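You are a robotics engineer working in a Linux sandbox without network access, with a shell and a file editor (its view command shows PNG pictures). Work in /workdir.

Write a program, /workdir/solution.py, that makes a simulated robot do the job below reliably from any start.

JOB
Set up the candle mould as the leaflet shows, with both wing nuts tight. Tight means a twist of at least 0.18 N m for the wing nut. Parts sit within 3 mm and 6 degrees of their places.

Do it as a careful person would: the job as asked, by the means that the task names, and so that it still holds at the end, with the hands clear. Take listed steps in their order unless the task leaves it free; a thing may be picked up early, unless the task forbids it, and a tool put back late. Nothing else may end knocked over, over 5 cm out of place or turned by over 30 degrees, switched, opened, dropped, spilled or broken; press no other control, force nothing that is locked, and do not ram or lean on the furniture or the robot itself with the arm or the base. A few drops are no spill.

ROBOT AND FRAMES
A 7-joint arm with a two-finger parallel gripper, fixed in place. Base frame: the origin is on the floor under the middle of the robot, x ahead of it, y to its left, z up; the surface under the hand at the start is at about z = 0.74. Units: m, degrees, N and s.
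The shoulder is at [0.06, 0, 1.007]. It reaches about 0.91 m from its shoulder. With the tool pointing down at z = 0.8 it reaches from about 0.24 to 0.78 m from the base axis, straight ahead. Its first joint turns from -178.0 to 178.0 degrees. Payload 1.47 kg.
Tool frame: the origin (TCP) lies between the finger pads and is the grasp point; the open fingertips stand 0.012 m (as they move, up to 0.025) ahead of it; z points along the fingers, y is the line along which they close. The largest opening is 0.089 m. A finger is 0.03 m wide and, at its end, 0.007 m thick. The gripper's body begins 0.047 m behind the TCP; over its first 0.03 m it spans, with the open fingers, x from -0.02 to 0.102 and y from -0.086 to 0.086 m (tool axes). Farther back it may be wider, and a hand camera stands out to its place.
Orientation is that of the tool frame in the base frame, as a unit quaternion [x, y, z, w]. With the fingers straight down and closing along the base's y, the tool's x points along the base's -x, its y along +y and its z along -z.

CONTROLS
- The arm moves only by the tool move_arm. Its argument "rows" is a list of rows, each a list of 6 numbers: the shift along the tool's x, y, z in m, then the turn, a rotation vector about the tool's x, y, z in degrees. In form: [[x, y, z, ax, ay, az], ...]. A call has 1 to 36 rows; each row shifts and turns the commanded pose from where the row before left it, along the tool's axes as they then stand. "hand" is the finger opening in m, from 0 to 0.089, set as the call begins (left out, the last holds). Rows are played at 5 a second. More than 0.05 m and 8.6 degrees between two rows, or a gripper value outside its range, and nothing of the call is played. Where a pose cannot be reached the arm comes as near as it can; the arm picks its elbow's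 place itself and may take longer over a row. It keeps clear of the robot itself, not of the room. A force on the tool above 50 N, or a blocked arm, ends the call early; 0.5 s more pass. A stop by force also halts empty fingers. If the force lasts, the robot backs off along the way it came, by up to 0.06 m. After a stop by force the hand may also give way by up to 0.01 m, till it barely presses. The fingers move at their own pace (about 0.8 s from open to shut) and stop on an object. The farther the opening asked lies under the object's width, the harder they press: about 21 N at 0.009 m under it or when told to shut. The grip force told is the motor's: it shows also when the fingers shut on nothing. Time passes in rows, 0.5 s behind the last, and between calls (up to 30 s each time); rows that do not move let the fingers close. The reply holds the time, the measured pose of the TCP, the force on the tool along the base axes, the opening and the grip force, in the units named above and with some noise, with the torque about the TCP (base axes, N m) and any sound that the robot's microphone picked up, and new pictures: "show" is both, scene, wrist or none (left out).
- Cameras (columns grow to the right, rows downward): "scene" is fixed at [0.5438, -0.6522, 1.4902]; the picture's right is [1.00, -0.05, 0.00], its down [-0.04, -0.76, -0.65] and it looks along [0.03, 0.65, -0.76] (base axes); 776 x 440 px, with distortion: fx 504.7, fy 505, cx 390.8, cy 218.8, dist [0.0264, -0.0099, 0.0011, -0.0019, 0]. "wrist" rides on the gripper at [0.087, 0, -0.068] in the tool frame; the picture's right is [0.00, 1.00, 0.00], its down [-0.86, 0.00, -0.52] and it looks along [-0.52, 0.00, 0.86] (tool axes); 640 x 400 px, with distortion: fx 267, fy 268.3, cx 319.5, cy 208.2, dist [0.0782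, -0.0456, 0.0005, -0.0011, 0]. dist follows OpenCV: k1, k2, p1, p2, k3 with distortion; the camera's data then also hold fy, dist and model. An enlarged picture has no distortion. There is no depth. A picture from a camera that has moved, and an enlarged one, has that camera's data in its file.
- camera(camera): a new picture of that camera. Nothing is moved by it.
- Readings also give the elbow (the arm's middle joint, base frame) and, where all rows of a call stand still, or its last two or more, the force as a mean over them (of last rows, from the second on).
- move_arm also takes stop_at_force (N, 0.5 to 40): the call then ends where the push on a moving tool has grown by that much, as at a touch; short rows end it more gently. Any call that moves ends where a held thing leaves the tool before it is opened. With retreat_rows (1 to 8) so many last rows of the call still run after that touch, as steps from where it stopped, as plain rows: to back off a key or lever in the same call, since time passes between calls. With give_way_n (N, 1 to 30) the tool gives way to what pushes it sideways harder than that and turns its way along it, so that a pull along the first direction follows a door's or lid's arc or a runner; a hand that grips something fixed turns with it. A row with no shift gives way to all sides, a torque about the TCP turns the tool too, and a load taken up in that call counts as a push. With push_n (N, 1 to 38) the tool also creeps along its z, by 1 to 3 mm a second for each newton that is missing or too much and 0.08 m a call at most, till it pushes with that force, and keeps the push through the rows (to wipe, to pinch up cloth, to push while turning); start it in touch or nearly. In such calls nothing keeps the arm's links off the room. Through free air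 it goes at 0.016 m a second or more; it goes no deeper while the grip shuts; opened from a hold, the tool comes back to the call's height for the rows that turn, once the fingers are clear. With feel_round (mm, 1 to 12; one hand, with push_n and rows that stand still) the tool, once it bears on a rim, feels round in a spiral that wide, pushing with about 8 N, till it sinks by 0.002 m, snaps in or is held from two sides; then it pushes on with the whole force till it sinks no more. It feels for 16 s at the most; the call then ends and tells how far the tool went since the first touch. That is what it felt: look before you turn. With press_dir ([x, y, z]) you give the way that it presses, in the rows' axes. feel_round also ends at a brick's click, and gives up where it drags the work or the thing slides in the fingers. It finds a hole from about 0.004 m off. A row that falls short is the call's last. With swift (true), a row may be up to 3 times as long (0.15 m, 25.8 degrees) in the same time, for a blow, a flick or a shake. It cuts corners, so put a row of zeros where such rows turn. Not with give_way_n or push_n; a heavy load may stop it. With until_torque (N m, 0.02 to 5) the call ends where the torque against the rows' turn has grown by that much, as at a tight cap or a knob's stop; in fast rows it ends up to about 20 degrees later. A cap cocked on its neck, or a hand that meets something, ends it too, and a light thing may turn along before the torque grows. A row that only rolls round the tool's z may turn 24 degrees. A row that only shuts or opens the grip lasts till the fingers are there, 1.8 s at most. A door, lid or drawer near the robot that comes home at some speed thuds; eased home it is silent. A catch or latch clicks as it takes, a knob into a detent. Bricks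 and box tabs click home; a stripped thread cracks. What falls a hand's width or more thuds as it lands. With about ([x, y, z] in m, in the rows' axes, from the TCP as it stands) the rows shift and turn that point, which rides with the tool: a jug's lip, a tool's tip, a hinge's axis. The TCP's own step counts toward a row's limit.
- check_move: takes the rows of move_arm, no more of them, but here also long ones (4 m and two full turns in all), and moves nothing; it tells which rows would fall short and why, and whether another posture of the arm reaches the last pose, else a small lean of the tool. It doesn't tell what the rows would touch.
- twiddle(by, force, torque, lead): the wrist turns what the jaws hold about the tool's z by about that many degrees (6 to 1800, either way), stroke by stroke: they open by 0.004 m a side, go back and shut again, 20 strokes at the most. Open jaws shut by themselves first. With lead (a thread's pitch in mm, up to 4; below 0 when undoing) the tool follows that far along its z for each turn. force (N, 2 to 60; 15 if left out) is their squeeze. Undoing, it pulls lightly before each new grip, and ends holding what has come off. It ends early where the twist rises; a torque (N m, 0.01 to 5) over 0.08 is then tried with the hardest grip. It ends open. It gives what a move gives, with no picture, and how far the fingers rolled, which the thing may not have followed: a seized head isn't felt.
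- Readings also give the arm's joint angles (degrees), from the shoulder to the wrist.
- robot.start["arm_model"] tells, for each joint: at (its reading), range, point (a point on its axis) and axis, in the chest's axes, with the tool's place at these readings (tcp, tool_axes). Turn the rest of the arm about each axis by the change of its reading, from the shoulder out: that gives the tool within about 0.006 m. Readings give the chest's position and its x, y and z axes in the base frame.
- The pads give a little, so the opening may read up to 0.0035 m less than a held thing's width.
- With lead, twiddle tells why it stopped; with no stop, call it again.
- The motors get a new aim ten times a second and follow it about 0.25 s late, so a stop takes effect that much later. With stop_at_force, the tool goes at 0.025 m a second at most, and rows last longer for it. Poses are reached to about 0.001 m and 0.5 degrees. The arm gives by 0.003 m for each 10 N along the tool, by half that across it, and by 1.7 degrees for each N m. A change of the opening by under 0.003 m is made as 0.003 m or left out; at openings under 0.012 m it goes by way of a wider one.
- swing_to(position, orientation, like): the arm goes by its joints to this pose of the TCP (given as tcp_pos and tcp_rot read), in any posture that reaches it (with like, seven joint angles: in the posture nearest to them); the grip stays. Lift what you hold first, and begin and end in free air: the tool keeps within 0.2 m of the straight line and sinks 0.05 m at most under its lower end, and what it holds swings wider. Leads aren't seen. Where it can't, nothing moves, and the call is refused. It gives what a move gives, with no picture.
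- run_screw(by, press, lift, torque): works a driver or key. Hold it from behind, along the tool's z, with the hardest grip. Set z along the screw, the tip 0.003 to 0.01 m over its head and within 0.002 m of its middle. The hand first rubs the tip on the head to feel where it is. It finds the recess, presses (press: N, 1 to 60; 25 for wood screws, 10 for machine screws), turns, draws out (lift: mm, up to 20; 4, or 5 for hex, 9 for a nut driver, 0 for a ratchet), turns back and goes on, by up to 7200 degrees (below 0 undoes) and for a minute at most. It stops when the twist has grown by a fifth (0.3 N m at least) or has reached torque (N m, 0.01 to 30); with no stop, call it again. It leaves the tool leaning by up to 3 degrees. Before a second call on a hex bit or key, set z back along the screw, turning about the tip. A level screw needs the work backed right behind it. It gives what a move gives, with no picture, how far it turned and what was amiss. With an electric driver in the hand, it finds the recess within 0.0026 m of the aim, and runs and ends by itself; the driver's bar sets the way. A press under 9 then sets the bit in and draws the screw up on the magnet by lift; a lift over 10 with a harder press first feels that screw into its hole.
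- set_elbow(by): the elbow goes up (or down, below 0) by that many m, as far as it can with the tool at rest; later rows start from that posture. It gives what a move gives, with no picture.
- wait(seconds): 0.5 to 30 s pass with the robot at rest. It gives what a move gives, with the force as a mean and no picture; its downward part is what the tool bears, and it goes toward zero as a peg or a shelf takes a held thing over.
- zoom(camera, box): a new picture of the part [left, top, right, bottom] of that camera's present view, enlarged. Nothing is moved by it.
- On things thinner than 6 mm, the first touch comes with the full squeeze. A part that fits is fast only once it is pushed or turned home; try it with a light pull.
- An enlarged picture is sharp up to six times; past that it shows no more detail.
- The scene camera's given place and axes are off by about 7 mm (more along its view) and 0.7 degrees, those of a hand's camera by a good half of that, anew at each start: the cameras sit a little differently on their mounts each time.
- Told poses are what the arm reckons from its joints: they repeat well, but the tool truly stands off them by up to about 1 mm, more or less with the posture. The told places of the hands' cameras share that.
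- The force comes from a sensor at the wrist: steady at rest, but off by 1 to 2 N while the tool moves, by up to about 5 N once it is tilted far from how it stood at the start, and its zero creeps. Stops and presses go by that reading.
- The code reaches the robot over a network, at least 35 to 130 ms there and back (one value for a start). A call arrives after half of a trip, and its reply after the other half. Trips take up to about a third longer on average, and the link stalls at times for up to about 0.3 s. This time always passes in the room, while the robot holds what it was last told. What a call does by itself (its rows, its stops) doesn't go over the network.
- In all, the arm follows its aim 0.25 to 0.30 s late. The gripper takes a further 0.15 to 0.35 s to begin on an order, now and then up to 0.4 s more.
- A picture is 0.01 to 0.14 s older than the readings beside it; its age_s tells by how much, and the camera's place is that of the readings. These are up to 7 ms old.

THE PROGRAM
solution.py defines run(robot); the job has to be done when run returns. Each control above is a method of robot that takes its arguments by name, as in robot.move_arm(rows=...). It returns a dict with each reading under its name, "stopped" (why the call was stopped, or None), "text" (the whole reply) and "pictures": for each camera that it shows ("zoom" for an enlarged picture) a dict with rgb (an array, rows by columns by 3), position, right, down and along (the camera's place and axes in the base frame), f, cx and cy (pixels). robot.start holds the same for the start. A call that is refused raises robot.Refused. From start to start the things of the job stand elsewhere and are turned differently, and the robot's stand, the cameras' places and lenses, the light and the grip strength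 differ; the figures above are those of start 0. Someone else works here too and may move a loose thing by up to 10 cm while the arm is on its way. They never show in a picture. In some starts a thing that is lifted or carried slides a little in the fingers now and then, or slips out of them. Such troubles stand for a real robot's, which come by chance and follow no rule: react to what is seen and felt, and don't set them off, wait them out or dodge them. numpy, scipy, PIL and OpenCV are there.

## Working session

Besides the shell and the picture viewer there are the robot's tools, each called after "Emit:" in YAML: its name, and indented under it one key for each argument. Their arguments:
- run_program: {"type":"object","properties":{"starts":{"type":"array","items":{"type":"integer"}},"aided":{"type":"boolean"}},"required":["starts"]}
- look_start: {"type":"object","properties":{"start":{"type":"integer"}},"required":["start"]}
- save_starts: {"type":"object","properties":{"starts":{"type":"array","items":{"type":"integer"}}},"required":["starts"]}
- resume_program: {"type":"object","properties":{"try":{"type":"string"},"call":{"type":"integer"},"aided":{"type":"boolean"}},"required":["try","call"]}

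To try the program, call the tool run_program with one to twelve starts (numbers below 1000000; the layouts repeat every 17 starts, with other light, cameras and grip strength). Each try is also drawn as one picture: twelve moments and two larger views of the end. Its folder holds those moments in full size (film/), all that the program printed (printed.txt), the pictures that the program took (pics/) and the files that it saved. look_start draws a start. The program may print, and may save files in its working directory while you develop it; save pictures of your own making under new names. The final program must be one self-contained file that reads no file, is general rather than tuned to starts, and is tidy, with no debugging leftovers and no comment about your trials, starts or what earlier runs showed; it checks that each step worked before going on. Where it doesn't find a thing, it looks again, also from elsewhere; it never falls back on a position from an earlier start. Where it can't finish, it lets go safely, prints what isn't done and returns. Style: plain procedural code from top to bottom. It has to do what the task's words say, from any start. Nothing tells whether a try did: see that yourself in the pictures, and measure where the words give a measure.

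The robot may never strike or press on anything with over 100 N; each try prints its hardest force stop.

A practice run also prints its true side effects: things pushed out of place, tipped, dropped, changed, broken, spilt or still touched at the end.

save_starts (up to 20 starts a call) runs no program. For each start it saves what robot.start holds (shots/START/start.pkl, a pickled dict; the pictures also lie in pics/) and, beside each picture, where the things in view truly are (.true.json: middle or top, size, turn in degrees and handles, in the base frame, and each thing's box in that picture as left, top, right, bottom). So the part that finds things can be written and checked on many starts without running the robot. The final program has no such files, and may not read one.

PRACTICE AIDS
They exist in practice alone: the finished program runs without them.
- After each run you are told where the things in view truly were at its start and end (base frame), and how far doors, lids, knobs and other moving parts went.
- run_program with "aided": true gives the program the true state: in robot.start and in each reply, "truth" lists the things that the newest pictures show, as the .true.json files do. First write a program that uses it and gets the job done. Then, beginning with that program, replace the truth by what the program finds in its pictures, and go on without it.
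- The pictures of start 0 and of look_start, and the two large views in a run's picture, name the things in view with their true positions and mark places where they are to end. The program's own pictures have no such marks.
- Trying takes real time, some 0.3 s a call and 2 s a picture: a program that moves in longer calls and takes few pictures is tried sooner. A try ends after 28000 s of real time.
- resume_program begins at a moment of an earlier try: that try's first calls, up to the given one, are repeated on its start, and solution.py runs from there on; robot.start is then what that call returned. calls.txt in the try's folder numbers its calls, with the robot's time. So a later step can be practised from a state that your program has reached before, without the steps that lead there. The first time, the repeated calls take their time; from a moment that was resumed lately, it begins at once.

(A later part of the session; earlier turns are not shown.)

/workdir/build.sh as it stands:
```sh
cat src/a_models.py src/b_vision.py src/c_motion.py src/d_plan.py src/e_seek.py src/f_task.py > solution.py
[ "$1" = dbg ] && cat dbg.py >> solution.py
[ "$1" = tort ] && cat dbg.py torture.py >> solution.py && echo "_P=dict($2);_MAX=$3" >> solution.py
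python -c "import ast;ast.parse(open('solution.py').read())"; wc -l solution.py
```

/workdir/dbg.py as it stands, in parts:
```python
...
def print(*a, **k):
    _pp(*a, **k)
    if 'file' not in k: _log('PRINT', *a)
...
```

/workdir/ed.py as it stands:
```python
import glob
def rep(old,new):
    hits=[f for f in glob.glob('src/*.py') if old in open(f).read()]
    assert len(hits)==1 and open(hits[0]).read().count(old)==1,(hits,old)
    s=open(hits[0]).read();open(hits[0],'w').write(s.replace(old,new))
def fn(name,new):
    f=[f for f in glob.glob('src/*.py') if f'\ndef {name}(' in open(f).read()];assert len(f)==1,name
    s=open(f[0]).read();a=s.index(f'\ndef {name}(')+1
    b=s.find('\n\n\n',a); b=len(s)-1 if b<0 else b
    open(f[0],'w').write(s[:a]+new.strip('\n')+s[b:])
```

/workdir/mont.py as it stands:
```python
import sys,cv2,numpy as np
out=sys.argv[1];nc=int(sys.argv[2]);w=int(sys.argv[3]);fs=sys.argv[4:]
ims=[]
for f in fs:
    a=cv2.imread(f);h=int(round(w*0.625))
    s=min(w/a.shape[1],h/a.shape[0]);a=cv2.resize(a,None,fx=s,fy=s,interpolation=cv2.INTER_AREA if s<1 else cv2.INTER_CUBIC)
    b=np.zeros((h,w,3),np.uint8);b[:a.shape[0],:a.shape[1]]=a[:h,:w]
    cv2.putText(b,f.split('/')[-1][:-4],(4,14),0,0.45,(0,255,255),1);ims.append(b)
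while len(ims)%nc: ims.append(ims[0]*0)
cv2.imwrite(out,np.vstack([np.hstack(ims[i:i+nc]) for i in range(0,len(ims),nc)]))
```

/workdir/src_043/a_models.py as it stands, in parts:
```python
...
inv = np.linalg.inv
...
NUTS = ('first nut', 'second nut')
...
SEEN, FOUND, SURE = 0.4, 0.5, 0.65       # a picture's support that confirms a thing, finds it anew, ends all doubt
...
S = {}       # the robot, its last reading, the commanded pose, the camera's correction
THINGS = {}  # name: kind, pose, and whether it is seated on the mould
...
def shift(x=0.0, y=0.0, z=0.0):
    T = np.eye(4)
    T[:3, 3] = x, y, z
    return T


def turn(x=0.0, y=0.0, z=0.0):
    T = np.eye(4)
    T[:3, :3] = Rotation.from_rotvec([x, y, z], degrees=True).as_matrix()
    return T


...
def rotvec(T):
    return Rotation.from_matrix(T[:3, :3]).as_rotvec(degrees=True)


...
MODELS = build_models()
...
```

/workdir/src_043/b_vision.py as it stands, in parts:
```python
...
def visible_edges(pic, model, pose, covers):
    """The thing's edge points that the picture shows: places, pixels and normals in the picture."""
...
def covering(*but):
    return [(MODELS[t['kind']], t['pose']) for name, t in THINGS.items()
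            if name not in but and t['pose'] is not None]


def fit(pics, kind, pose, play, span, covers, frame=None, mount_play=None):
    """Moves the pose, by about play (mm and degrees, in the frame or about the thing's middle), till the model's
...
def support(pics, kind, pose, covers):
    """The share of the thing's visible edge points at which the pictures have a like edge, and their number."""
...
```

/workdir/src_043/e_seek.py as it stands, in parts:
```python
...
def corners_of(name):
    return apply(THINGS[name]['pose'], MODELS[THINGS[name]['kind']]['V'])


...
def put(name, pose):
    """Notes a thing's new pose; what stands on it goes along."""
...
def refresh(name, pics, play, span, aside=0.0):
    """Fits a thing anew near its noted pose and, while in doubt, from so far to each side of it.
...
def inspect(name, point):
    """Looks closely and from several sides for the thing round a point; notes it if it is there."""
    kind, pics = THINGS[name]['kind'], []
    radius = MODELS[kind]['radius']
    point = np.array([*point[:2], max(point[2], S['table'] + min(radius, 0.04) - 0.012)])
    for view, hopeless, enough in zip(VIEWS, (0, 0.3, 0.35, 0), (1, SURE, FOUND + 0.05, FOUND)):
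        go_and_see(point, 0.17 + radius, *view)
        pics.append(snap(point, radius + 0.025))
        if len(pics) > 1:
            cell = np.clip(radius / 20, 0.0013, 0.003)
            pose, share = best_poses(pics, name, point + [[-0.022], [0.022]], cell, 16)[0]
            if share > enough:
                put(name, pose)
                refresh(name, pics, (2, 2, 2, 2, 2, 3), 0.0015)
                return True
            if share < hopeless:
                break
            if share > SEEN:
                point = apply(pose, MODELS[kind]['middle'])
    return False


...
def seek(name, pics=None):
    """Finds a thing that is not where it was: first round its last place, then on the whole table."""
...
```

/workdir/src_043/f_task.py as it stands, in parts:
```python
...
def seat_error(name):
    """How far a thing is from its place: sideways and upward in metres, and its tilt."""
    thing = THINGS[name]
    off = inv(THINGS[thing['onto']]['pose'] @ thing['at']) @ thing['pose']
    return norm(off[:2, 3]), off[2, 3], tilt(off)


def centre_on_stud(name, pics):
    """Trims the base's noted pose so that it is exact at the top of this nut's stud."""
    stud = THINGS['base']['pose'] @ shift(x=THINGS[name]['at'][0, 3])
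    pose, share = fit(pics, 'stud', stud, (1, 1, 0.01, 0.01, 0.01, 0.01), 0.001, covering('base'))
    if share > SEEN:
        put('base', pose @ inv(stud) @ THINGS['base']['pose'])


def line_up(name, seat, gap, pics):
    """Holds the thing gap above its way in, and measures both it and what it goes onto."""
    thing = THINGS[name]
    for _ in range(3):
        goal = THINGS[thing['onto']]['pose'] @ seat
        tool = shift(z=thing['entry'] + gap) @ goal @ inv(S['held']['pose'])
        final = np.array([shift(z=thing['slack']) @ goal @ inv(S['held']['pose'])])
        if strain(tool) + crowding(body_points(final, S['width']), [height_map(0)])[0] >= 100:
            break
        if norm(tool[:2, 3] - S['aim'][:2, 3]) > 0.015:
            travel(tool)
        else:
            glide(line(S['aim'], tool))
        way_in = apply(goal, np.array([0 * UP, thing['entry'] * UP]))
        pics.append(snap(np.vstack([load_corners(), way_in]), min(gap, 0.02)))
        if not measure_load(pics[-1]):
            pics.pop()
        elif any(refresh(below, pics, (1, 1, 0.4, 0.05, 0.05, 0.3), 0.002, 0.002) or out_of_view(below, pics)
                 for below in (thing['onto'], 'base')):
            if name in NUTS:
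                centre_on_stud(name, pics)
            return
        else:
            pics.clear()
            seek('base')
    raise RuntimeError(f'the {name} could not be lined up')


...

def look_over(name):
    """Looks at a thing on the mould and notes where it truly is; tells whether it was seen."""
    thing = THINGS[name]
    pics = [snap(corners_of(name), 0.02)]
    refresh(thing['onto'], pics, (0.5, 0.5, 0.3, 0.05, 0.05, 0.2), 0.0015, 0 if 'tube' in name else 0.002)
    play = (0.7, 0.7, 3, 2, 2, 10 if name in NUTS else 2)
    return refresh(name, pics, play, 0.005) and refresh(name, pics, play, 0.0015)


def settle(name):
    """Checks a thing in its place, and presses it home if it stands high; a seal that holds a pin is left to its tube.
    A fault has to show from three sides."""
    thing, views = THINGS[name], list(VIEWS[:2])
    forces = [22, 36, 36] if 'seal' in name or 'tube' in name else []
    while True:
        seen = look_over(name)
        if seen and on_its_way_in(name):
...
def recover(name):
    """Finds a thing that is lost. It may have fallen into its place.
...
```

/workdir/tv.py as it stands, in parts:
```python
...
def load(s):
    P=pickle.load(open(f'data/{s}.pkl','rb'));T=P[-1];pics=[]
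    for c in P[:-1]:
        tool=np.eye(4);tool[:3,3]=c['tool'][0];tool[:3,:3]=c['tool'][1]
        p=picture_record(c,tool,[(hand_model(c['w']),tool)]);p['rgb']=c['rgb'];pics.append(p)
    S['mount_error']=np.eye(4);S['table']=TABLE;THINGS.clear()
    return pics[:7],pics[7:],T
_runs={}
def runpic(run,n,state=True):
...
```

```bash
cd /workdir && python3 mont.py m.png 3 520 runs/043_start186/v/{021,022,023,024,098,105}.jpg; grep -n "square seal" runs/043_start186/log.txt | grep -v refresh | cut -c1-200 | sed -n 8,24p
```

```text
66:  60  137.7  PRINT trying again: the square seal does not sit right
127: 109  233.8  > pick square seal {'width': 0.046, 'cost': 1.819, 'total': 5.504}final>seat
130: 112  237.6    > seek square seal
135: 120  257.5      < hints [pic40 pic41 pic42 pic43] square seal arr = [[605.7  50.2 767.6] [510.7 -27.6 739.7] [528.7  56.4 739.7] [572.7 -91.6 739.7]] 
139: 124  294.4      < inspect square seal [605.7  50.2 767.6] = True pic45 share 0.73 d[ 0.  0. -0.] r[ 0. -0. -0.] T[605.4  50.1 754.9] tilt0.5 yaw-89.8 -> T[605.4  50.1 754.9] tilt0.5 yaw-89.8 TRUE
141: 124  294.4  > pick square seal {'width': 0.046, 'cost': 5.616, 'total': 9.301}final>seat
149: 131  316.1  > recover square seal
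150: 131  316.1    > seek square seal
156: 141  342.6      < hints [pic47 pic48 pic49 pic50] square seal arr = [[605.3  50.2 767.6] [605.9  18.7 757. ] [509.1 -25.9 739.7] [633.1 -89.9 739.7]] 
160: 145  379.5      < inspect square seal [605.3  50.2 767.6] = True pic52 share 0.74 d[ 0. -0.  0.] r[ 0. -0. -0.] T[605.3  50.  754.7] tilt0.4 yaw-89.9 -> T[605.3  50.  754.7] tilt0.4 yaw-89.9 TRUE
165: 147  393.2  < look_over square seal = True [0.0004 0.0005 0.9583]
```

View /workdir/m.png

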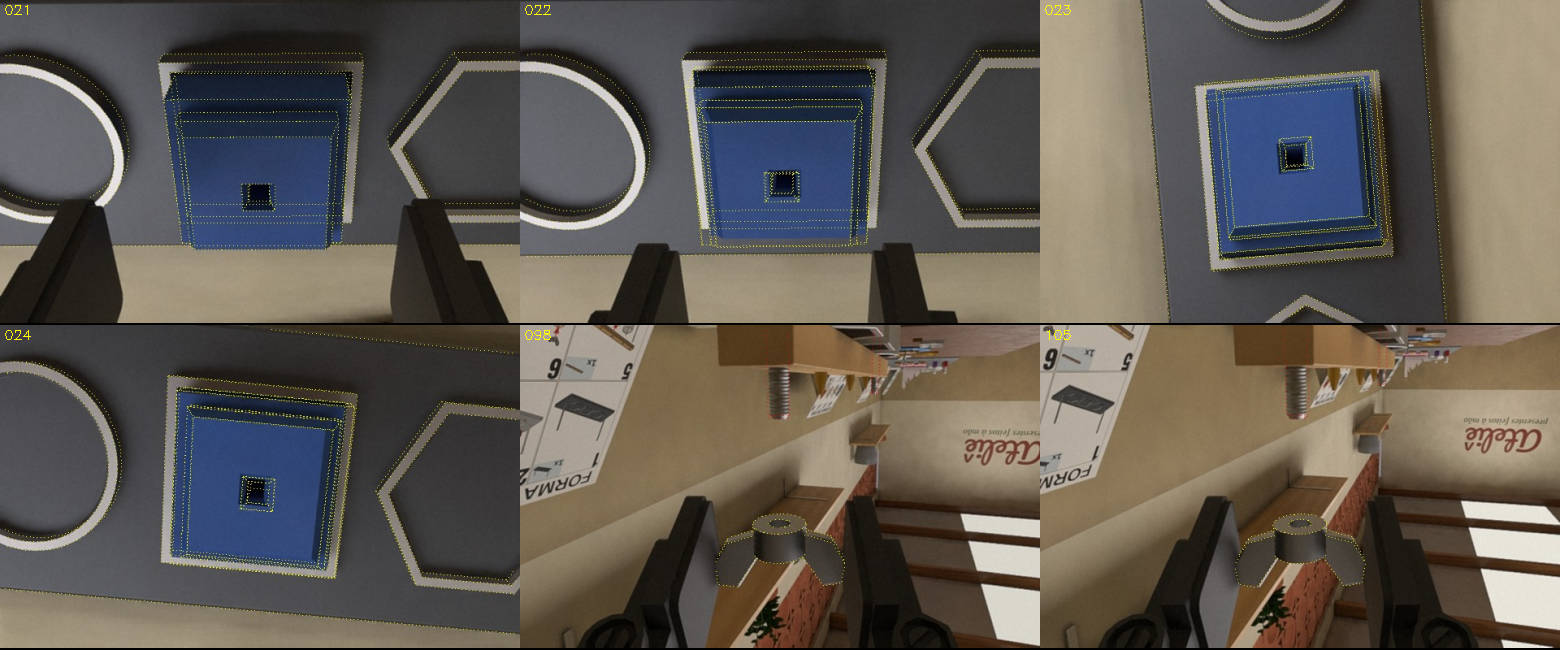

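```bash
cd /workdir && grep -B4 -A3 "out of reach" runs/043_start*/log.txt | cut -c1-215; cat q5.py | head -30; cat lib0.py | head -30; cat ins.py | head -40; ls -la runs/043_start*/pics.pkl
```

```text
runs/043_start185/log.txt-  33   77.2    refresh second nut pic16 share 0.79 d[-0.3 -0.2  0.9] r[-0.  -0.1 -0.2] T[806.4 -64.7 748.7] tilt90.1 yaw-49.6 NOW [806.4 -64.7 748.7]
runs/043_start185/log.txt-  33   77.2    < inspect second nut [800.  -70.  739.7] = True pic16 share 0.79 d[-0.3 -0.2  0.9] r[-0.  -0.1 -0.2] T[806.4 -64.7 748.7] tilt90.1 yaw-49.6 -> T[806.4 -64.7 748.7] tilt90.1 y
runs/043_start185/log.txt-  33   77.2  > pick square seal {'width': 0.046, 'cost': 0.009, 'total': 4.32}final>seat
runs/043_start185/log.txt-  35   92.2    elbow {'by': 0.028341112120211502} [-37.1, 26.5, 25.2, 104.2, 48.8, 27.1, -86.4] [0.212, -0.0869, 1.2481]
runs/043_start185/log.txt:  35   92.2    !! None ['out of reach, approached as far as the arm can: row 1']
runs/043_start185/log.txt-  36   96.5    < travel T[460.5   1.1 815.6] tilt180.0 yaw12.7 = None z815.0 err[-0.2  0.2 -0.5] F[-0.1, 0.5, 0.1] w0.0619 g0.2 J[-20, 2, 20, 142, -1, 35, -11]
runs/043_start185/log.txt-  37   96.5    refresh square seal pic17 share 0.89 d[-0.1 -0.3  0. ] r[-0.   0.1  0.4] T[460.4   0.8 739.8] tilt0.1 yaw13.1 NOW [460.4   0.8 739.8]
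runs/043_start185/log.txt-  37   96.5    refresh square seal pic17 share 0.89 d[-0. -0.  0.] r[-0.  0. -0.] T[460.4   0.8 739.8] tilt0.1 yaw13.1 NOW [460.4   0.8 739.8]
--
runs/043_start186/log.txt- 416 1103.0      < travel T[ 366.8 -339.   816.4] tilt135.0 yaw44.0 = None z816.5 err[-0.1 -0.4  0.1] F[-0.3, -0.3, 0.8] w0.0 g18.9 J[-31, 29, -39, 117, 60, 78, -148]
runs/043_start186/log.txt- 417 1103.0      refresh second nut pic146 share 0.82 d[ 0.   0.1 -0.2] r[-0.4 -0.3 -0.1] T[ 429.3 -280.6  747.5] tilt90.1 yaw143.7 NOW [ 429.3 -280.6  747.5]
runs/043_start186/log.txt- 417 1103.0      < inspect second nut [ 435.4 -272.7  748.1] = True pic146 share 0.82 d[ 0.   0.1 -0.2] r[-0.4 -0.3 -0.1] T[ 429.3 -280.6  747.5] tilt90.1 yaw143.7 -> T[ 429.3 -280.6  747.5
runs/043_start186/log.txt- 419 1106.4  elbow {'by': 0.02375914144664803} [-28.3, 15.5, -42.5, 115.2, 50.4, 83.4, -135.8] [0.1451, -0.0862, 1.2791]
runs/043_start186/log.txt: 419 1106.4  !! None ['out of reach, approached as far as the arm can: row 1']
runs/043_start186/log.txt- 420 1110.4  < travel T[592.9 -89.9 972.1] tilt135.0 yaw85.3 = None z972.5 err[0.2 0.6 0.3] F[-0.2, -0.2, 0.9] w0.0 g18.8 J[-6, 26, -25, 89, 49, 92, -127]
runs/043_start186/log.txt- 422 1116.8  < travel T[482.3 120.1 972.1] tilt135.0 yaw-29.7 = None z972.3 err[0.4 0.1 0.1] F[-0.5, -0.4, 0.8] w0.0 g18.7 J[9, -19, 18, 146, -54, 38, 97]
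runs/043_start186/log.txt- 423 1116.8  refresh base pic148 share 0.65 d[0.8 0.2 0. ] r[0.  0.  0.1] T[605.2  50.5 739.2] tilt0.1 yaw-89.8 NOW [605.2  50.5 739.2]
--
runs/043_start190/log.txt- 248  520.9    < set_hand 0.0080 = None z770.3 err[ 0.3 -0.4 -0.6] F[-0.7, -0.5, 0.2] w0.0209 g25.4 J[-37, 27, 46, 128, -50, 39, -44]
runs/043_start190/log.txt- 249  522.9  < pick = True 
runs/043_start190/log.txt- 249  522.9  > set_down T[458.4 230.  740.5] tilt0.0 yaw29.1
runs/043_start190/log.txt- 251  524.7    elbow {'by': 0.022861231440216782} [-50.4, 11.8, 61.6, 127.8, -29.4, 47.1, -60.9] [0.1493, -0.0361, 1.289]
runs/043_start190/log.txt: 251  524.7    !! None ['out of reach, approached as far as the arm can: row 1']
runs/043_start190/log.txt- 252  529.8    < travel T[484.  246.2 795.4] tilt168.8 yaw29.2 = None z794.5 err[-0.1 -0.2 -0.7] F[-0.7, -0.4, -0.3] w0.0205 g26.4 J[-7, 33, 43, 111, -31, 59, 23]
runs/043_start190/log.txt- 253  529.8    < measure_load pic81 = True pic81 share 0.81 d[-0.   0.2  0. ] r[0.7 0.4 0. ] T[458.4 229.9 764.6] tilt2.2 yaw29.5 held [-24.3  -1.4  34.7] vs plan [ 0.6 -0.1 -0.8] [ 2.   0.
runs/043_start190/log.txt- 255  533.3    stop 3 stopped in row 6: the force on the tool changed by as much as was asked; the commanded pose now lies on the row's line, as far along as the tool got
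from tv import *
import sys
run=sys.argv[1]
for n in map(int,sys.argv[2:]):
    p=runpic(run,n)
    print(n,[(t['name'],(np.array(t['centre'])*1e3).round(1).tolist()) for t in p['truth'] if 'centre' in t and any(k in t['name'] for k in ('pin','seal','tube'))])
import numpy as np, cv2, pickle
from scipy.spatial.transform import Rotation as Rot
def rz(a): return Rot.from_euler('z',a,degrees=True).as_matrix()
def ry(a): return Rot.from_euler('y',a,degrees=True).as_matrix()
def rx(a): return Rot.from_euler('x',a,degrees=True).as_matrix()
def down(yaw): return rz(yaw)@np.diag([1.,-1.,-1.])
def unit(v): return v/max(np.linalg.norm(v),1e-12)
S={'pics':[]}
SH=np.array([0.06,0,1.007])
def pose():
    r=S['r']; return np.array(r['tcp_pos']),Rot.from_quat(r['tcp_rot']).as_matrix()
def wrist(p,R):
    z=R[:,2];d=p-SH;side=unit(np.cross([0,0,1.],d));n=unit(np.cross(z,side))
    return np.linalg.norm(d-0.247*z-0.076*n),np.degrees(np.arctan2(n@R[:,1]*-1,n@R[:,0]))
def rows_to(p0,R0,p,R,step=0.04,turn=7.5):
    ax=np.cross(R0[:,2],R[:,2]);sw=unit(ax)*np.arctan2(np.linalg.norm(ax),R0[:,2]@R[:,2])
    R1=Rot.from_rotvec(sw).as_matrix()@R0;D=R1.T@R;tw=np.degrees(np.arctan2(D[1,0],D[0,0]))
    r0=wrist(p0,R0)[1];r1=r0+(wrist(p,R1)[1]-r0+180)%360-180
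    tw+=360*np.round((wrist(p,R)[1]-r1-tw)/360)
    n=int(max(1,np.ceil(np.linalg.norm(p-p0)/step),np.ceil(np.hypot(np.degrees(np.linalg.norm(sw)),tw)/turn)))
    rows=[];Rc=R0
    for i in range(1,n+1):
        Rn=Rot.from_rotvec(sw*i/n).as_matrix()@R0@rz(tw*i/n)
        rows.append([float(v) for v in (*(Rc.T@(p-p0)/n),*Rot.from_matrix(Rc.T@Rn).as_rotvec(degrees=True))]);Rc=Rn
    return rows
def report(tag,p,R):
    q,Q=pose();r=S['r']
    print(tag,np.round(p,4),'err',((q-p)*1e3).round(1),np.degrees(Rot.from_matrix(Q@R.T).as_rotvec()).round(2),r['stopped'],r['ft_force'],r['gripper_width'],r['grip_force'],[int(a) for a in r['joint angles']],np.round(wrist(q,Q),3))
def go(p,R,step=0.04,still=0,**kw):
    p=np.array(p,float)
import sys,pickle,re,glob,os
src=sys.argv[1]; kinds=sys.argv[2].split(','); 
exec(open('tv.py').read().replace("f'src/{n}.py'","f'%s/{n}.py'"%src))
for d in sorted(glob.glob('runs/0[23]*_start*')):
    if d<'runs/026' or not os.path.exists(d+'/pics.pkl') or not os.path.exists(d+'/log.txt'): continue
    _runs.clear()
    for mm in re.finditer(r'< inspect (.*?) \[\s*(\S+)\s+(\S+)\s+([^\s\]]+)\s*\] = (True|False) pic(\d+) share (\S+)',open(d+'/log.txt').read()):
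        name,n1=mm[1],int(mm[6])
        if name.split()[-1] not in kinds or (d.endswith('175') and n1>80): continue
        pics=[runpic(d[5:],n) for n in (n1-1,n1)]
        rad=MODELS[THINGS[name]['kind']]['radius']; pt=np.array([float(mm[i])/1e3 for i in (2,3,4)]); pt[2]=max(pt[2],S['table']+min(rad,.04)-.012)
        t=time.time(); pose,share=best_poses(pics,name,pt+[[-.022],[.022]],np.clip(rad/20,.0013,.003),16)[0]
        print(d[5:8],d[-3:],n1,mm[5][0],mm[7],'| %.2f'%share,(apply(pose,MODELS[THINGS[name]['kind']]['middle'])*1e3).round().astype(int),pose[:3,2].round(1),'%.0fs'%(time.time()-t),flush=True)
-rw-r--r-- 1 agent agent 39858296 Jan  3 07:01 runs/043_start184/pics.pkl
-rw-r--r-- 1 agent agent 27480531 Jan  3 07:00 runs/043_start185/pics.pkl
-rw-r--r-- 1 agent agent 57345492 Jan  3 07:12 runs/043_start186/pics.pkl
-rw-r--r-- 1 agent agent 31037591 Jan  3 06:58 runs/043_start187/pics.pkl
-rw-r--r-- 1 agent agent 34670298 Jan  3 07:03 runs/043_start188/pics.pkl
-rw-r--r-- 1 agent agent 41448974 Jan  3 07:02 runs/043_start189/pics.pkl
-rw-r--r-- 1 agent agent 30481360 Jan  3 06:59 runs/043_start190/pics.pkl
-rw-r--r-- 1 agent agent 49697678 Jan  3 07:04 runs/043_start191/pics.pkl
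-rw-r--r-- 1 agent agent 31933656 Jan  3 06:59 runs/043_start192/pics.pkl
```

```bash
cd /workdir && cat tv.py | head -30; cat > e_tmp.py <<'EOF'
from ed import *
fn('look_over','''
def look_over(name):
    """Looks at a thing on the mould and notes where it truly is, be that near its noted pose or fully home.
    Tells whether it was seen."""
    thing = THINGS[name]
    pics = [snap(corners_of(name), 0.02)]
    refresh(thing['onto'], pics, (0.5, 0.5, 0.3, 0.05, 0.05, 0.2), 0.0015, 0 if 'tube' in name else 0.002)
    play, seat = (0.7, 0.7, 3, 2, 2, 10 if name in NUTS else 2), THINGS[thing['onto']]['pose'] @ thing['at']
    home = seat @ turn(z=rotvec(inv(seat) @ thing['pose'])[2])
    pose, share = max((fit(pics, thing['kind'], start, play, span, covering(name))
                       for start, span in ((thing['pose'], 0.005), (thing['pose'], 0.0015), (home, 0.0015))),
                      key=lambda f: f[1])
    if share > SEEN:
        put(name, pose)
    return share > SEEN and refresh(name, pics, play, 0.0015)
''')
rep("""        return True
    seek(name)
    return False""","""        return True
    recover(name)
    return False""")
rep("for below in (thing['onto'], 'base')):","for below in (thing['onto'], 'bridge' if name in NUTS else 'base')):")
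EOF
python3 e_tmp.py
cat > lo.py <<'EOF'
import sys,pickle,re,glob,os
src=sys.argv[1]
exec(open('tv.py').read().replace("f'src/{n}.py'","f'%s/{n}.py'"%src))
for d in sorted(glob.glob(sys.argv[2])):
    if not os.path.exists(d+'/pics.pkl'): continue
    _runs.clear(); L=open(d+'/log.txt').read().split('\n')
    for i,l in enumerate(L):
        mm=re.search(r'< look_over (.*?) = ',l)
        if not mm: continue
        n=int(re.search(r'pic(\d+)',L[i-1])[1]); pic=runpic(d[5:],n); name=mm[1]
        snap=lambda *a: pic
        r=look_over(name); e=seat_error(name)
        print(d[5:8],d[-3:],n,name.replace(' ','_'),int(r),'%.1f %.1f %.1f %.2f'%(e[0]*1e3,e[1]*1e3,e[2],support([pic],THINGS[name]['kind'],THINGS[name]['pose'],covering(name))[0]),flush=True)
EOF
export OMP_NUM_THREADS=1 OPENBLAS_NUM_THREADS=1
(python3 lo.py src_043 'runs/0[34][13]_start1[689]*' > o1.txt &  python3 lo.py src 'runs/0[34][13]_start1[689]*' > o2.txt; wait); wc -l o1.txt o2.txt; paste o1.txt o2.txt | awk '{d=$7-$16; if(d<0)d=-d; if(d>0.8||$5!=$14) print}' | cut -c1-120 | head -60
```

```text
import pickle,sys,time
exec(''.join(open(f'src/{n}.py').read() for n in 'a_models b_vision c_motion d_plan e_seek f_task'.split()))
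np.set_printoptions(suppress=True,precision=3,linewidth=200)
def load(s):
    P=pickle.load(open(f'data/{s}.pkl','rb'));T=P[-1];pics=[]
    for c in P[:-1]:
        tool=np.eye(4);tool[:3,3]=c['tool'][0];tool[:3,:3]=c['tool'][1]
        p=picture_record(c,tool,[(hand_model(c['w']),tool)]);p['rgb']=c['rgb'];pics.append(p)
    S['mount_error']=np.eye(4);S['table']=TABLE;THINGS.clear()
    return pics[:7],pics[7:],T
_runs={}
def runpic(run,n,state=True):
    if run not in _runs: _runs[run]=pickle.load(open(f'runs/{run}/pics.pkl','rb'))
    c=_runs[run][n];v=dict(c['view']);v['rgb']=cv2.imdecode(v['rgb'],1)
    if state:
        list_things()
        for k,t in c['things'].items(): THINGS[k].update(t)
        S.update(mount_error=c['mount'],table=c['table'],held=c['held'],width=c['width'],tool=c['tool'],aim=c['tool'])
    r=[(hand_model(c['width']),c['tool'])]
    if c['held']: r.append((MODELS[c['things'][c['held']['name']]['kind']],c['tool']@c['held']['pose']))
    p=picture_record(v,c['tool'],r);p['rgb']=v['rgb'];p['truth']=c.get('truth');return p
def overlay(pics,items,out,nc=3,covers=[]):
    ims=[]
    for p in pics:
        a=p['rgb'][:,:,::-1].copy()
        for kind,pose in items:
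            for u in visible_edges(p,MODELS[kind],pose,covers)[1]: a[int(round(u[1])),int(round(u[0]))]=(0,255,255)
        ims.append(a)
    while len(ims)%nc: ims.append(ims[0]*0)
    cv2.imwrite(out,np.vstack([np.hstack(ims[i:i+nc]) for i in range(0,len(ims),nc)]))
  265 o1.txt
  265 o2.txt
  530 total
031 167 31 square_seal 1 0.8 0.7 0.1 0.72	031 167 31 square_seal 1 1.5 2.2 2.1 0.73
033 183 126 first_nut 1 0.5 1.6 0.6 0.77	033 183 126 first_nut 1 0.1 0.5 0.4 0.73
043 186 22 square_seal 1 2.5 7.6 2.5 0.54	043 186 22 square_seal 1 0.5 0.4 0.2 0.82
043 186 23 square_seal 1 1.8 9.1 2.6 0.68	043 186 23 square_seal 1 1.0 1.5 1.3 0.85
043 186 24 square_seal 1 2.4 12.7 0.8 0.70	043 186 24 square_seal 1 0.4 0.6 0.8 0.82
043 188 70 round_tube 1 2.6 0.6 2.0 0.92	043 188 70 round_tube 1 0.3 -0.3 0.3 0.92
```

```bash
cd /workdir && cat > e_tmp.py <<'EOF'
from ed import *
rep("""                       for start, span in ((thing['pose'], 0.005), (thing['pose'], 0.0015), (home, 0.0015))),
                      key=lambda f: f[1])""","""                       for start, span in ((thing['pose'], 0.005), (home, 0.0015))), key=lambda f: f[1])""")
EOF
python3 e_tmp.py
cat > br.py <<'EOF'
from tv import *
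import tv,re,glob
for d in sorted(glob.glob('runs/043_start*')):
    tv._runs.clear(); P=pickle.load(open(d+'/pics.pkl','rb')); out=[]
    for p in P:
        if p['held'] and 'nut' in p['held']['name'] and p['things']['base']['pose'] is not None and abs((p['tool']@p['held']['pose'])[2,3]-0.9105)<0.003 and abs((p['tool']@p['held']['pose'])[0,3]-p['things']['base']['pose'][0,3])<0.01:
            pic=runpic(d[5:],p['n']); r=[]
            for k in ('base','bridge'):
                pose,share=fit([pic],k,THINGS[k]['pose'],(1,1,.4,.05,.05,.3),.002,covering(k)); r+=['%.2f/%d'%(share,support([pic],k,pose,covering(k))[1])]
            out.append(f"{p['n']}:"+' '.join(r))
    print(d[-3:],' | '.join(out))
EOF
export OMP_NUM_THREADS=1 OPENBLAS_NUM_THREADS=1
(python3 br.py > o3.txt &  python3 lo.py src 'runs/0[34][13]_start1[689]*' > o2.txt; wait); cat o3.txt; paste o1.txt o2.txt | awk '{d=$7-$16; if(d<0)d=-d; if(d>0.8||$5!=$14) print}' | cut -c1-120 | head -60
```

```text
184 84:0.72/289 0.78/225 | 89:0.76/263 0.83/197
185 81:0.78/217 0.82/242 | 86:0.78/241 0.88/223
186 98:0.38/51 0.57/204 | 105:0.35/51 0.74/190 | 112:0.23/48 0.74/192 | 119:0.37/50 0.67/185 | 126:0.36/49 0.61/190 | 133:0.37/49 0.66/187 | 150:0.76/181 0.78/186 | 163:0.71/106 0.70/239
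187 81:0.78/214 0.78/217 | 86:0.76/245 0.73/222
188 79:0.72/247 0.87/256 | 100:0.72/121 0.76/244
189 83:0.68/243 0.83/257 | 96:0.79/188 0.75/173
190 88:0.81/198 0.82/241 | 93:0.75/272 0.81/225
191 99:0.78/265 0.78/161 | 104:0.23/40 0.64/88 | 121:0.77/293 0.78/206
192 85:0.79/154 0.85/238 | 90:0.59/32 0.79/73
033 183 126 first_nut 1 0.5 1.6 0.6 0.77	033 183 126 first_nut 1 0.1 0.5 0.4 0.73
043 186 22 square_seal 1 2.5 7.6 2.5 0.54	043 186 22 square_seal 1 0.5 0.4 0.2 0.82
043 186 23 square_seal 1 1.8 9.1 2.6 0.68	043 186 23 square_seal 1 1.0 1.5 1.3 0.85
043 186 24 square_seal 1 2.4 12.7 0.8 0.70	043 186 24 square_seal 1 0.4 0.6 0.8 0.82
043 188 70 round_tube 1 2.6 0.6 2.0 0.92	043 188 70 round_tube 1 0.3 -0.3 0.3 0.92
```

```bash
cd /workdir && cat > st2.py <<'EOF'
from tv import *
import tv
ims=[]
for run,n in (('043_start186',98),('043_start186',112),('043_start186',126),('043_start191',104)):
    pic=runpic(run,n); name=S['held']['name']
    stud=THINGS['base']['pose']@shift(x=THINGS[name]['at'][0,3])
    pose,share=fit([pic],'stud',stud,(1,1,.01,.01,.01,.01),.001,covering('base'))
    print(run,n,share,(pose-stud)[:3,3]*1e3,pose[:3,3]*1e3)
    a=pic['rgb'][:,:,::-1].copy(); U=visible_edges(pic,MODELS['stud'],pose,covering('base'))[1]
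    c=U.mean(0).astype(int); a=cv2.resize(a,None,fx=4,fy=4,interpolation=cv2.INTER_CUBIC)
    for u in U: cv2.circle(a,tuple((u*4+1.5).round().astype(int).tolist()),1,(0,255,255),-1)
    a=cv2.copyMakeBorder(a,200,200,200,200,0); ims.append(a[c[1]*4+20:c[1]*4+380,c[0]*4+50:c[0]*4+350])
cv2.imwrite('m.png',np.hstack(ims))
EOF
python3 st2.py; grep -A14 "pic104" runs/043_start191/log.txt | grep -v "travel\|elbow" | cut -c1-180 | head; grep -h "centre_on_stud" runs/043_start*/log.txt runs/031*/log.txt | grep -o "share [0-9.]*" | sort | head -12 | tr '\n' ' '
```

```text
043_start186 98 0.4343982434759555 [-0.508  0.417  0.   ] [604.995 -68.599 739.771]
043_start186 112 0.33909001461933513 [0.097 0.034 0.   ] [604.432 -68.521 739.197]
043_start186 126 0.4167120054628736 [0.081 0.02  0.   ] [604.558 -68.474 740.029]
043_start191 104 0.11491236915301722 [ 0.312 -0.035 -0.   ] [604.487 169.877 740.043]
 340  730.8    < measure_load pic104 = True pic104 share 0.82 d[-0.1 -0.   0. ] r[0.  0.  0.3] T[604.2 169.8 910.5] tilt0.4 yaw15.1 held [ 5.2 -0.4 23.7] vs plan [-0.1 -0.4  0.8] [
 340  730.8    refresh base pic104 share 0.22 d[ 0.6  0.1 -0. ] r[-0.   0.  -0.1] T[604.9  49.  739.8] tilt0.1 yaw-90.0 NOW [604.3  50.9 739.8]
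 340  730.8    refresh base pic104 share 0.22 d[ 0.6  0.1 -0. ] r[-0.   0.  -0.1] T[604.9  49.  739.8] tilt0.1 yaw-90.0 NOW [604.3  50.9 739.8]
 340  730.8    > seek base
 341  730.8      !! stopped in row 9: the held thing left the tool; the commanded pose is now the measured one ['heard: thud', 'stopped in row 9: the held thing left the tool; the 
 342  736.9  PRINT trying again: the first nut slipped out of the fingers
 342  736.9  > recover base
 343  740.0    > seek base
 353  757.6      < hints [pic105 pic106 pic107 pic108] base arr = [[605.3  50.8 810.4] [600.4  12.8 739.4] [600.4 116.8 739.4] [634.4  72.8 739.4]] 
share 0.27 share 0.34 share 0.35 share 0.35 share 0.43 share 0.45 share 0.46 share 0.46 share 0.46 share 0.46 share 0.47 share 0.47 
```

View /workdir/m.png

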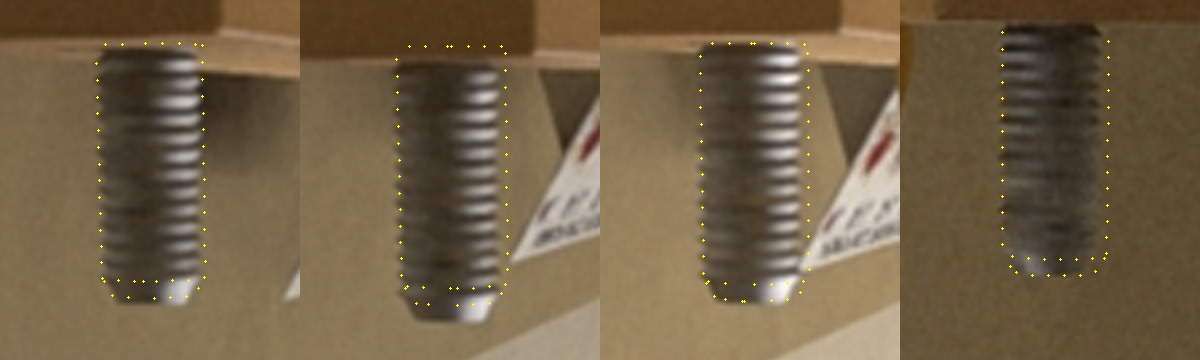

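```bash
cd /workdir && cat > e_tmp.py <<'EOF'
from ed import *
rep("""    pose, share = fit(pics, 'stud', stud, (1, 1, 0.01, 0.01, 0.01, 0.01), 0.001, covering('base'))
    if share > SEEN:
        put('base', pose @ inv(stud) @ THINGS['base']['pose'])""","""    pose = fit(pics, 'stud', stud, (1, 1, 0.01, 0.01, 0.01, 0.01), 0.001, covering('base'))[0]
    put('base', pose @ inv(stud) @ THINGS['base']['pose'])""")
EOF
python3 e_tmp.py && rm e_tmp.py && cp -r src src_044 && sh build.sh dbg && awk 'length>120' src/*.py | wc -l
```

```text
1860 solution.py
0
```

Emit:
run_program:
  starts: [193,194,195,196,197,198,199,200]

```text
start 193: the program ran to its end; ended at 900 s after 445 calls; force stops 0; side effects: none; picture: runs/044_start193/film.png
truly, at the start (base frame, m): round seal middle [0.553, -0.018, 0.752], turned -138.0 degrees; round mould tube middle [0.664, 0.526, 0.78], turned -20.0 degrees; wick pin middle [0.473, 0.473, 0.797], turned 127.0 degrees; square seal middle [0.727, 0.063, 0.752], turned 97.0 degrees; square mould tube middle [0.437, 0.561, 0.78], turned -54.0 degrees; wick pin middle [0.503, 0.432, 0.797], turned 127.0 degrees; six-sided seal middle [0.863, -0.015, 0.752], turned 176.0 degrees; six-sided mould tube middle [0.69, 0.305, 0.78], turned -83.0 degrees; wick pin middle [0.533, 0.392, 0.797], turned 127.0 degrees; wick bridge middle [0.485, 0.194, 0.747], turned 106.0 degrees; wing nut middle [0.753, -0.107, 0.748], turned -136.0 degrees; wing nut middle [0.487, -0.186, 0.748], turned -175.0 degrees; mould base middle [0.605, 0.2, 0.81], turned -90.0 degrees
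truly, at the end (base frame, m): round seal middle [0.605, 0.268, 0.767], turned -73.0 degrees; round mould tube middle [0.605, 0.268, 0.811], turned 23.0 degrees; wick pin middle [0.606, 0.133, 0.821], turned 90.0 degrees; square seal middle [0.605, 0.201, 0.767], turned 90.0 degrees; square mould tube middle [0.606, 0.201, 0.811], turned 0.0 degrees; wick pin middle [0.605, 0.201, 0.821], turned 45.0 degrees; six-sided seal middle [0.605, 0.133, 0.767], turned -30.0 degrees; six-sided mould tube middle [0.606, 0.133, 0.811], turned -149.0 degrees; wick pin middle [0.606, 0.268, 0.821], turned 149.0 degrees; wick bridge middle [0.605, 0.2, 0.858], turned 90.0 degrees; wing nut middle [0.605, 0.081, 0.875], turned 96.0 degrees; wing nut middle [0.605, 0.319, 0.875], turned -177.0 degrees; mould base middle [0.605, 0.2, 0.81], turned -90.0 degrees
the mould is set up and both nuts are tight
calls 445 pics 100 cpu 154 time 899.9 [] [2, 2]

start 194: the program ran to its end; ended at 906 s after 461 calls; force stops 0; side effects: none; picture: runs/044_start194/film.png
truly, at the start (base frame, m): round seal middle [0.758, -0.444, 0.752], turned -170.0 degrees; round mould tube middle [0.9, 0.179, 0.78], turned 52.0 degrees; wick pin middle [0.575, 0.083, 0.797], turned 79.0 degrees; square seal middle [0.711, -0.293, 0.752], turned -1.0 degrees; square mould tube middle [0.669, 0.145, 0.78], turned 100.0 degrees; wick pin middle [0.566, 0.034, 0.797], turned 79.0 degrees; six-sided seal middle [0.41, -0.445, 0.752], turned 10.0 degrees; six-sided mould tube middle [0.591, 0.255, 0.78], turned 127.0 degrees; wick pin middle [0.557, -0.016, 0.797], turned 79.0 degrees; wick bridge middle [0.759, 0.065, 0.747], turned 99.0 degrees; wing nut middle [0.722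, -0.163, 0.748], turned -8.0 degrees; wing nut middle [0.497, -0.156, 0.748], turned -23.0 degrees; pin block middle [0.566, 0.034, 0.748], turned -101.0 degrees; mould base middle [0.605, -0.2, 0.81], turned -90.0 degrees
truly, at the end (base frame, m): round seal middle [0.606, -0.132, 0.767], turned -27.0 degrees; round mould tube middle [0.606, -0.132, 0.811], turned -113.0 degrees; wick pin middle [0.605, -0.268, 0.821], turned -30.0 degrees; square seal middle [0.605, -0.2, 0.767], turned 0.0 degrees; square mould tube middle [0.606, -0.2, 0.811], turned 0.0 degrees; wick pin middle [0.606, -0.2, 0.821], turned 15.0 degrees; six-sided seal middle [0.605, -0.268, 0.767], turned 150.0 degrees; six-sided mould tube middle [0.605, -0.268, 0.811], turned 30.0 degrees; wick pin middle [0.606, -0.132, 0.821], turned 5.0 degrees; wick bridge middle [0.606, -0.2, 0.858], turned 90.0 degrees; wing nut middle [0.605, -0.319, 0.875], turned -48.0 degrees; wing nut middle [0.605, -0.081, 0.875], turned -128.0 degrees; pin block middle [0.566, 0.034, 0.748], turned -101.0 degrees; mould base middle [0.605, -0.2, 0.81], turned -90.0 degrees
the mould is set up and both nuts are tight
calls 461 pics 103 cpu 153 time 905.9 [] [2, 2]

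start 195: the program ran to its end; ended at 972 s after 448 calls; force stops 0; side effects: none; picture: runs/044_start195/film.png
truly, at the start (base frame, m): round seal middle [0.688, -0.065, 0.752], turned -103.0 degrees; round mould tube middle [0.443, 0.6, 0.78], turned 23.0 degrees; wick pin middle [0.494, 0.508, 0.797], turned 117.0 degrees; square seal middle [0.775, -0.002, 0.752], turned 87.0 degrees; square mould tube middle [0.664, 0.499, 0.78], turned -123.0 degrees; wick pin middle [0.516, 0.464, 0.797], turned 117.0 degrees; six-sided seal middle [0.589, -0.189, 0.752], turned 170.0 degrees; six-sided mould tube middle [0.404, 0.251, 0.78], turned 124.0 degrees; wick pin middle [0.539, 0.419, 0.797], turned 117.0 degrees; wick bridge middle [0.761, 0.248, 0.747], turned 123.0 degrees; wing nut middle [0.497, 0.092, 0.748], turned -58.0 degrees; wing nut middle [0.561, 0.006, 0.748], turned -115.0 degrees; pin block middle [0.516, 0.464, 0.748], turned -63.0 degrees; mould base middle [0.605, 0.2, 0.81], turned -90.0 degrees
truly, at the end (base frame, m): round mould tube middle [0.605, 0.269, 0.811], turned 49.0 degrees; wick pin middle [0.605, 0.133, 0.821], turned 119.0 degrees; square mould tube middle [0.605, 0.201, 0.811], turned -90.0 degrees; wick pin middle [0.605, 0.201, 0.821], turned 45.0 degrees; six-sided seal middle [0.605, 0.132, 0.767], turned -90.0 degrees; six-sided mould tube middle [0.606, 0.133, 0.811], turned 150.0 degrees; wick pin middle [0.605, 0.268, 0.821], turned 136.0 degrees; wick bridge middle [0.605, 0.2, 0.858], turned -90.0 degrees; wing nut middle [0.605, 0.319, 0.875], turned -26.0 degrees; wing nut middle [0.605, 0.081, 0.874], turned 24.0 degrees; mould base middle [0.605, 0.2, 0.81], turned -90.0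 degrees
the mould is set up and both nuts are tight
calls 448 pics 105 cpu 197 time 972.3 [] [2, 2]

start 196: the program ran to its end; ended at 1420 s after 628 calls; force stops 0; side effects: none; picture: runs/044_start196/film.png
truly, at the start (base frame, m): round seal middle [0.606, -0.362, 0.752], turned -160.0 degrees; round mould tube middle [0.86, 0.285, 0.78], turned -125.0 degrees; wick pin middle [0.64, 0.304, 0.797], turned 65.0 degrees; square seal middle [0.48, -0.039, 0.752], turned 75.0 degrees; square mould tube middle [0.632, 0.437, 0.78], turned 44.0 degrees; wick pin middle [0.618, 0.259, 0.797], turned 65.0 degrees; six-sided seal middle [0.731, -0.142, 0.752], turned -126.0 degrees; six-sided mould tube middle [0.417, 0.115, 0.78], turned 143.0 degrees; wick pin middle [0.597, 0.213, 0.797], turned 65.0 degrees; wick bridge middle [0.715, 0.177, 0.747], turned 84.0 degrees; wing nut middle [0.497, -0.197, 0.748], turned -102.0 degrees; wing nut middle [0.569, -0.18, 0.748], turned 101.0 degrees; mould base middle [0.605, 0.0, 0.81], turned -90.0 degrees
truly, at the end (base frame, m): round seal middle [0.605, 0.068, 0.767], turned -49.0 degrees; round mould tube middle [0.606, 0.068, 0.811], turned -134.0 degrees; wick pin middle [0.605, -0.068, 0.821], turned -30.0 degrees; square seal middle [0.605, 0.0, 0.767], turned 0.0 degrees; square mould tube middle [0.605, 0.0, 0.811], turned 90.0 degrees; wick pin middle [0.605, 0.0, 0.821], turned 30.0 degrees; six-sided seal middle [0.605, -0.068, 0.767], turned -150.0 degrees; six-sided mould tube middle [0.605, -0.068, 0.811], turned 30.0 degrees; wick pin middle [0.606, 0.068, 0.821], turned 110.0 degrees; wick bridge middle [0.605, 0.0, 0.858], turned -90.0 degrees; wing nut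 middle [0.605, 0.119, 0.875], turned 141.0 degrees; wing nut middle [0.605, -0.119, 0.874], turned 35.0 degrees; mould base middle [0.605, 0.0, 0.81], turned -90.0 degrees; pin block middle [0.618, 0.258, 0.748], turned -115.0 degrees
trying again: the round tube slipped out of the fingers
trying again: the first nut slipped out of the fingers
the mould is set up and both nuts are tight
calls 628 pics 158 cpu 376 time 1420.4 [] [2, 2]

start 197: the program ran to its end; ended at 971 s after 453 calls; force stops 0; side effects: none; picture: runs/044_start197/film.png
truly, at the start (base frame, m): round seal middle [0.609, -0.274, 0.752], turned -108.0 degrees; round mould tube middle [0.691, 0.397, 0.78], turned 61.0 degrees; wick pin middle [0.546, 0.373, 0.797], turned 114.0 degrees; square seal middle [0.489, -0.196, 0.752], turned -123.0 degrees; square mould tube middle [0.448, 0.114, 0.78], turned -16.0 degrees; wick pin middle [0.566, 0.328, 0.797], turned 114.0 degrees; six-sided seal middle [0.717, -0.191, 0.752], turned -37.0 degrees; six-sided mould tube middle [0.873, 0.355, 0.78], turned 171.0 degrees; wick pin middle [0.586, 0.282, 0.797], turned 114.0 degrees; wick bridge middle [0.736, 0.006, 0.747], turned 78.0 degrees; wing nut middle [0.509, -0.117, 0.748], turned -35.0 degrees; wing nut middle [0.478, 0.047, 0.748], turned 111.0 degrees
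truly, at the end (base frame, m): round seal middle [0.605, 0.118, 0.767], turned -11.0 degrees; round mould tube middle [0.606, 0.118, 0.811], turned 122.0 degrees; wick pin middle [0.605, -0.018, 0.821], turned 90.0 degrees; square seal middle [0.605, 0.05, 0.767], turned -90.0 degrees; square mould tube middle [0.605, 0.05, 0.811], turned 0.0 degrees; wick pin middle [0.605, 0.05, 0.821], turned 29.0 degrees; six-sided seal middle [0.605, -0.018, 0.767], turned -30.0 degrees; six-sided mould tube middle [0.605, -0.018, 0.811], turned 150.0 degrees; wick pin middle [0.605, 0.118, 0.821], turned 155.0 degrees; wick bridge middle [0.605, 0.051, 0.858], turned 90.0 degrees; wing nut middle [0.605, 0.169, 0.875], turned -147.0 degrees; wing nut middle [0.605, -0.069, 0.875], turned 106.0 degrees; mould base middle [0.605, 0.05, 0.81], turned -90.0 degrees; pin block middle [0.566, 0.328, 0.748], turned -66.0 degrees
the mould is set up and both nuts are tight
calls 453 pics 105 cpu 207 time 970.8 [] [2, 2]

start 198: the program ran to its end; ended at 1213 s after 533 calls; force stops 0; side effects: none; picture: runs/044_start198/film.png
truly, at the start (base frame, m): round seal middle [0.608, -0.394, 0.752], turned -19.0 degrees; round mould tube middle [0.738, 0.255, 0.78], turned -22.0 degrees; wick pin middle [0.55, 0.287, 0.797], turned 123.0 degrees; square seal middle [0.707, -0.144, 0.752], turned 41.0 degrees; square mould tube middle [0.681, 0.349, 0.78], turned -16.0 degrees; wick pin middle [0.577, 0.245, 0.797], turned 123.0 degrees; six-sided seal middle [0.402, -0.264, 0.752], turned -93.0 degrees; six-sided mould tube middle [0.851, 0.287, 0.78], turned 123.0 degrees; wick pin middle [0.605, 0.203, 0.797], turned 123.0 degrees; wick bridge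 middle [0.727, 0.041, 0.747], turned -80.0 degrees; wing nut middle [0.488, -0.115, 0.748], turned -26.0 degrees; wing nut middle [0.596, -0.203, 0.748], turned -84.0 degrees
truly, at the end (base frame, m): round seal middle [0.605, 0.067, 0.767], turned 84.0 degrees; round mould tube middle [0.606, 0.068, 0.811], turned 37.0 degrees; wick pin middle [0.605, -0.069, 0.821], turned 30.0 degrees; square seal middle [0.605, 0.0, 0.767], turned -90.0 degrees; square mould tube middle [0.605, -0.001, 0.811], turned -90.0 degrees; wick pin middle [0.606, 0.0, 0.821], turned 150.0 degrees; six-sided seal middle [0.605, -0.068, 0.767], turned 30.0 degrees; six-sided mould tube middle [0.605, -0.068, 0.811], turned 150.0 degrees; wick pin middle [0.605, 0.068, 0.821], turned -146.0 degrees; wick bridge middle [0.606, 0.0, 0.858], turned -90.0 degrees; wing nut middle [0.605, 0.119, 0.875], turned -132.0 degrees; wing nut middle [0.605, -0.119, 0.875], turned 178.0 degrees; mould base middle [0.605, 0.0, 0.81], turned -90.0 degrees; pin block middle [0.577, 0.245, 0.748], turned -57.0 degrees; leaflet middle [0.89, -0.009, 0.873], turned -94.0 degrees
trying again: the square seal slipped out of the fingers
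trying again: the first nut slipped out of the fingers
the mould is set up and both nuts are tight
calls 533 pics 127 cpu 336 time 1213.4 [] [2, 2]

start 199: the program ran to its end; ended at 1131 s after 526 calls; force stops 0; side effects: none; picture: runs/044_start199/film.png
truly, at the start (base frame, m): round seal middle [0.584, -0.136, 0.752], turned -123.0 degrees; round mould tube middle [0.789, 0.08, 0.78], turned 107.0 degrees; wick pin middle [0.638, 0.525, 0.797], turned 85.0 degrees; square seal middle [0.661, -0.01, 0.752], turned -12.0 degrees; square mould tube middle [0.534, 0.427, 0.78], turned 0.0 degrees; wick pin middle [0.634, 0.475, 0.797], turned 85.0 degrees; six-sided seal middle [0.735, -0.127, 0.752], turned -58.0 degrees; six-sided mould tube middle [0.462, 0.218, 0.78], turned -121.0 degrees; wick pin middle [0.63, 0.425, 0.797], turned 85.0 degrees; wick bridge middle [0.696, 0.233, 0.747], turned -80.0 degrees; wing nut middle [0.417, 0.146, 0.748], turned -154.0 degrees; wing nut middle [0.426, -0.003, 0.748], turned -42.0 degrees; mould base middle [0.605, 0.2, 0.81], turned -90.0 degrees
truly, at the end (base frame, m): round seal middle [0.605, 0.268, 0.767], turned 5.0 degrees; round mould tube middle [0.606, 0.268, 0.811], turned -162.0 degrees; wick pin middle [0.605, 0.132, 0.821], turned -30.0 degrees; square seal middle [0.605, 0.2, 0.767], turned 90.0 degrees; square mould tube middle [0.606, 0.2, 0.811], turned 90.0 degrees; wick pin middle [0.606, 0.2, 0.821], turned 45.0 degrees; six-sided seal middle [0.605, 0.132, 0.767], turned 150.0 degrees; six-sided mould tube middle [0.605, 0.132, 0.811], turned -30.0 degrees; wick pin middle [0.606, 0.267, 0.821], turned 36.0 degrees; wick bridge middle [0.605, 0.2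, 0.858], turned 90.0 degrees; wing nut middle [0.605, 0.319, 0.875], turned -149.0 degrees; wing nut middle [0.605, 0.081, 0.875], turned 116.0 degrees; mould base middle [0.605, 0.2, 0.81], turned -90.0 degrees
trying again: the round pin slipped out of the fingers
trying again: the bridge slipped out of the fingers
the mould is set up and both nuts are tight
calls 526 pics 125 cpu 176 time 1130.6 [] [2, 2]

start 200: the program ran to its end; ended at 1004 s after 473 calls; force stops 0; side effects: none; picture: runs/044_start200/film.png
truly, at the start (base frame, m): round seal middle [0.624, -0.34, 0.752], turned -105.0 degrees; round mould tube middle [0.764, 0.312, 0.78], turned -8.0 degrees; wick pin middle [0.561, 0.423, 0.797], turned 82.0 degrees; square seal middle [0.509, 0.135, 0.752], turned -47.0 degrees; square mould tube middle [0.819, 0.418, 0.78], turned 26.0 degrees; wick pin middle [0.554, 0.373, 0.797], turned 82.0 degrees; six-sided seal middle [0.481, 0.056, 0.752], turned -7.0 degrees; six-sided mould tube middle [0.744, 0.133, 0.78], turned 8.0 degrees; wick pin middle [0.547, 0.324, 0.797], turned 82.0 degrees; wick bridge middle [0.753, -0.109, 0.747], turned 58.0 degrees; wing nut middle [0.476, -0.091, 0.748], turned 137.0 degrees; wing nut middle [0.599, -0.166, 0.748], turned 40.0 degrees
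truly, at the end (base frame, m): round seal middle [0.605, 0.169, 0.767], turned 139.0 degrees; round mould tube middle [0.605, 0.168, 0.811], turned 62.0 degrees; wick pin middle [0.605, 0.032, 0.821], turned 102.0 degrees; square seal middle [0.605, 0.1, 0.767], turned 90.0 degrees; square mould tube middle [0.605, 0.1, 0.811], turned -180.0 degrees; wick pin middle [0.605, 0.1, 0.821], turned 45.0 degrees; six-sided seal middle [0.605, 0.033, 0.767], turned 30.0 degrees; six-sided mould tube middle [0.604, 0.033, 0.811], turned -90.0 degrees; wick pin middle [0.605, 0.169, 0.821], turned 115.0 degrees; wick bridge middle [0.605, 0.101, 0.858], turned 90.0 degrees; wing nut middle [0.605, 0.219, 0.875], turned -145.0 degrees; wing nut middle [0.604, -0.019, 0.875], turned 76.0 degrees; mould base middle [0.605, 0.1, 0.81], turned -90.0 degrees
trying again: the round seal slipped out of the fingers
the mould is set up and both nuts are tight
calls 473 pics 107 cpu 156 time 1003.7 [] [2, 2]
```

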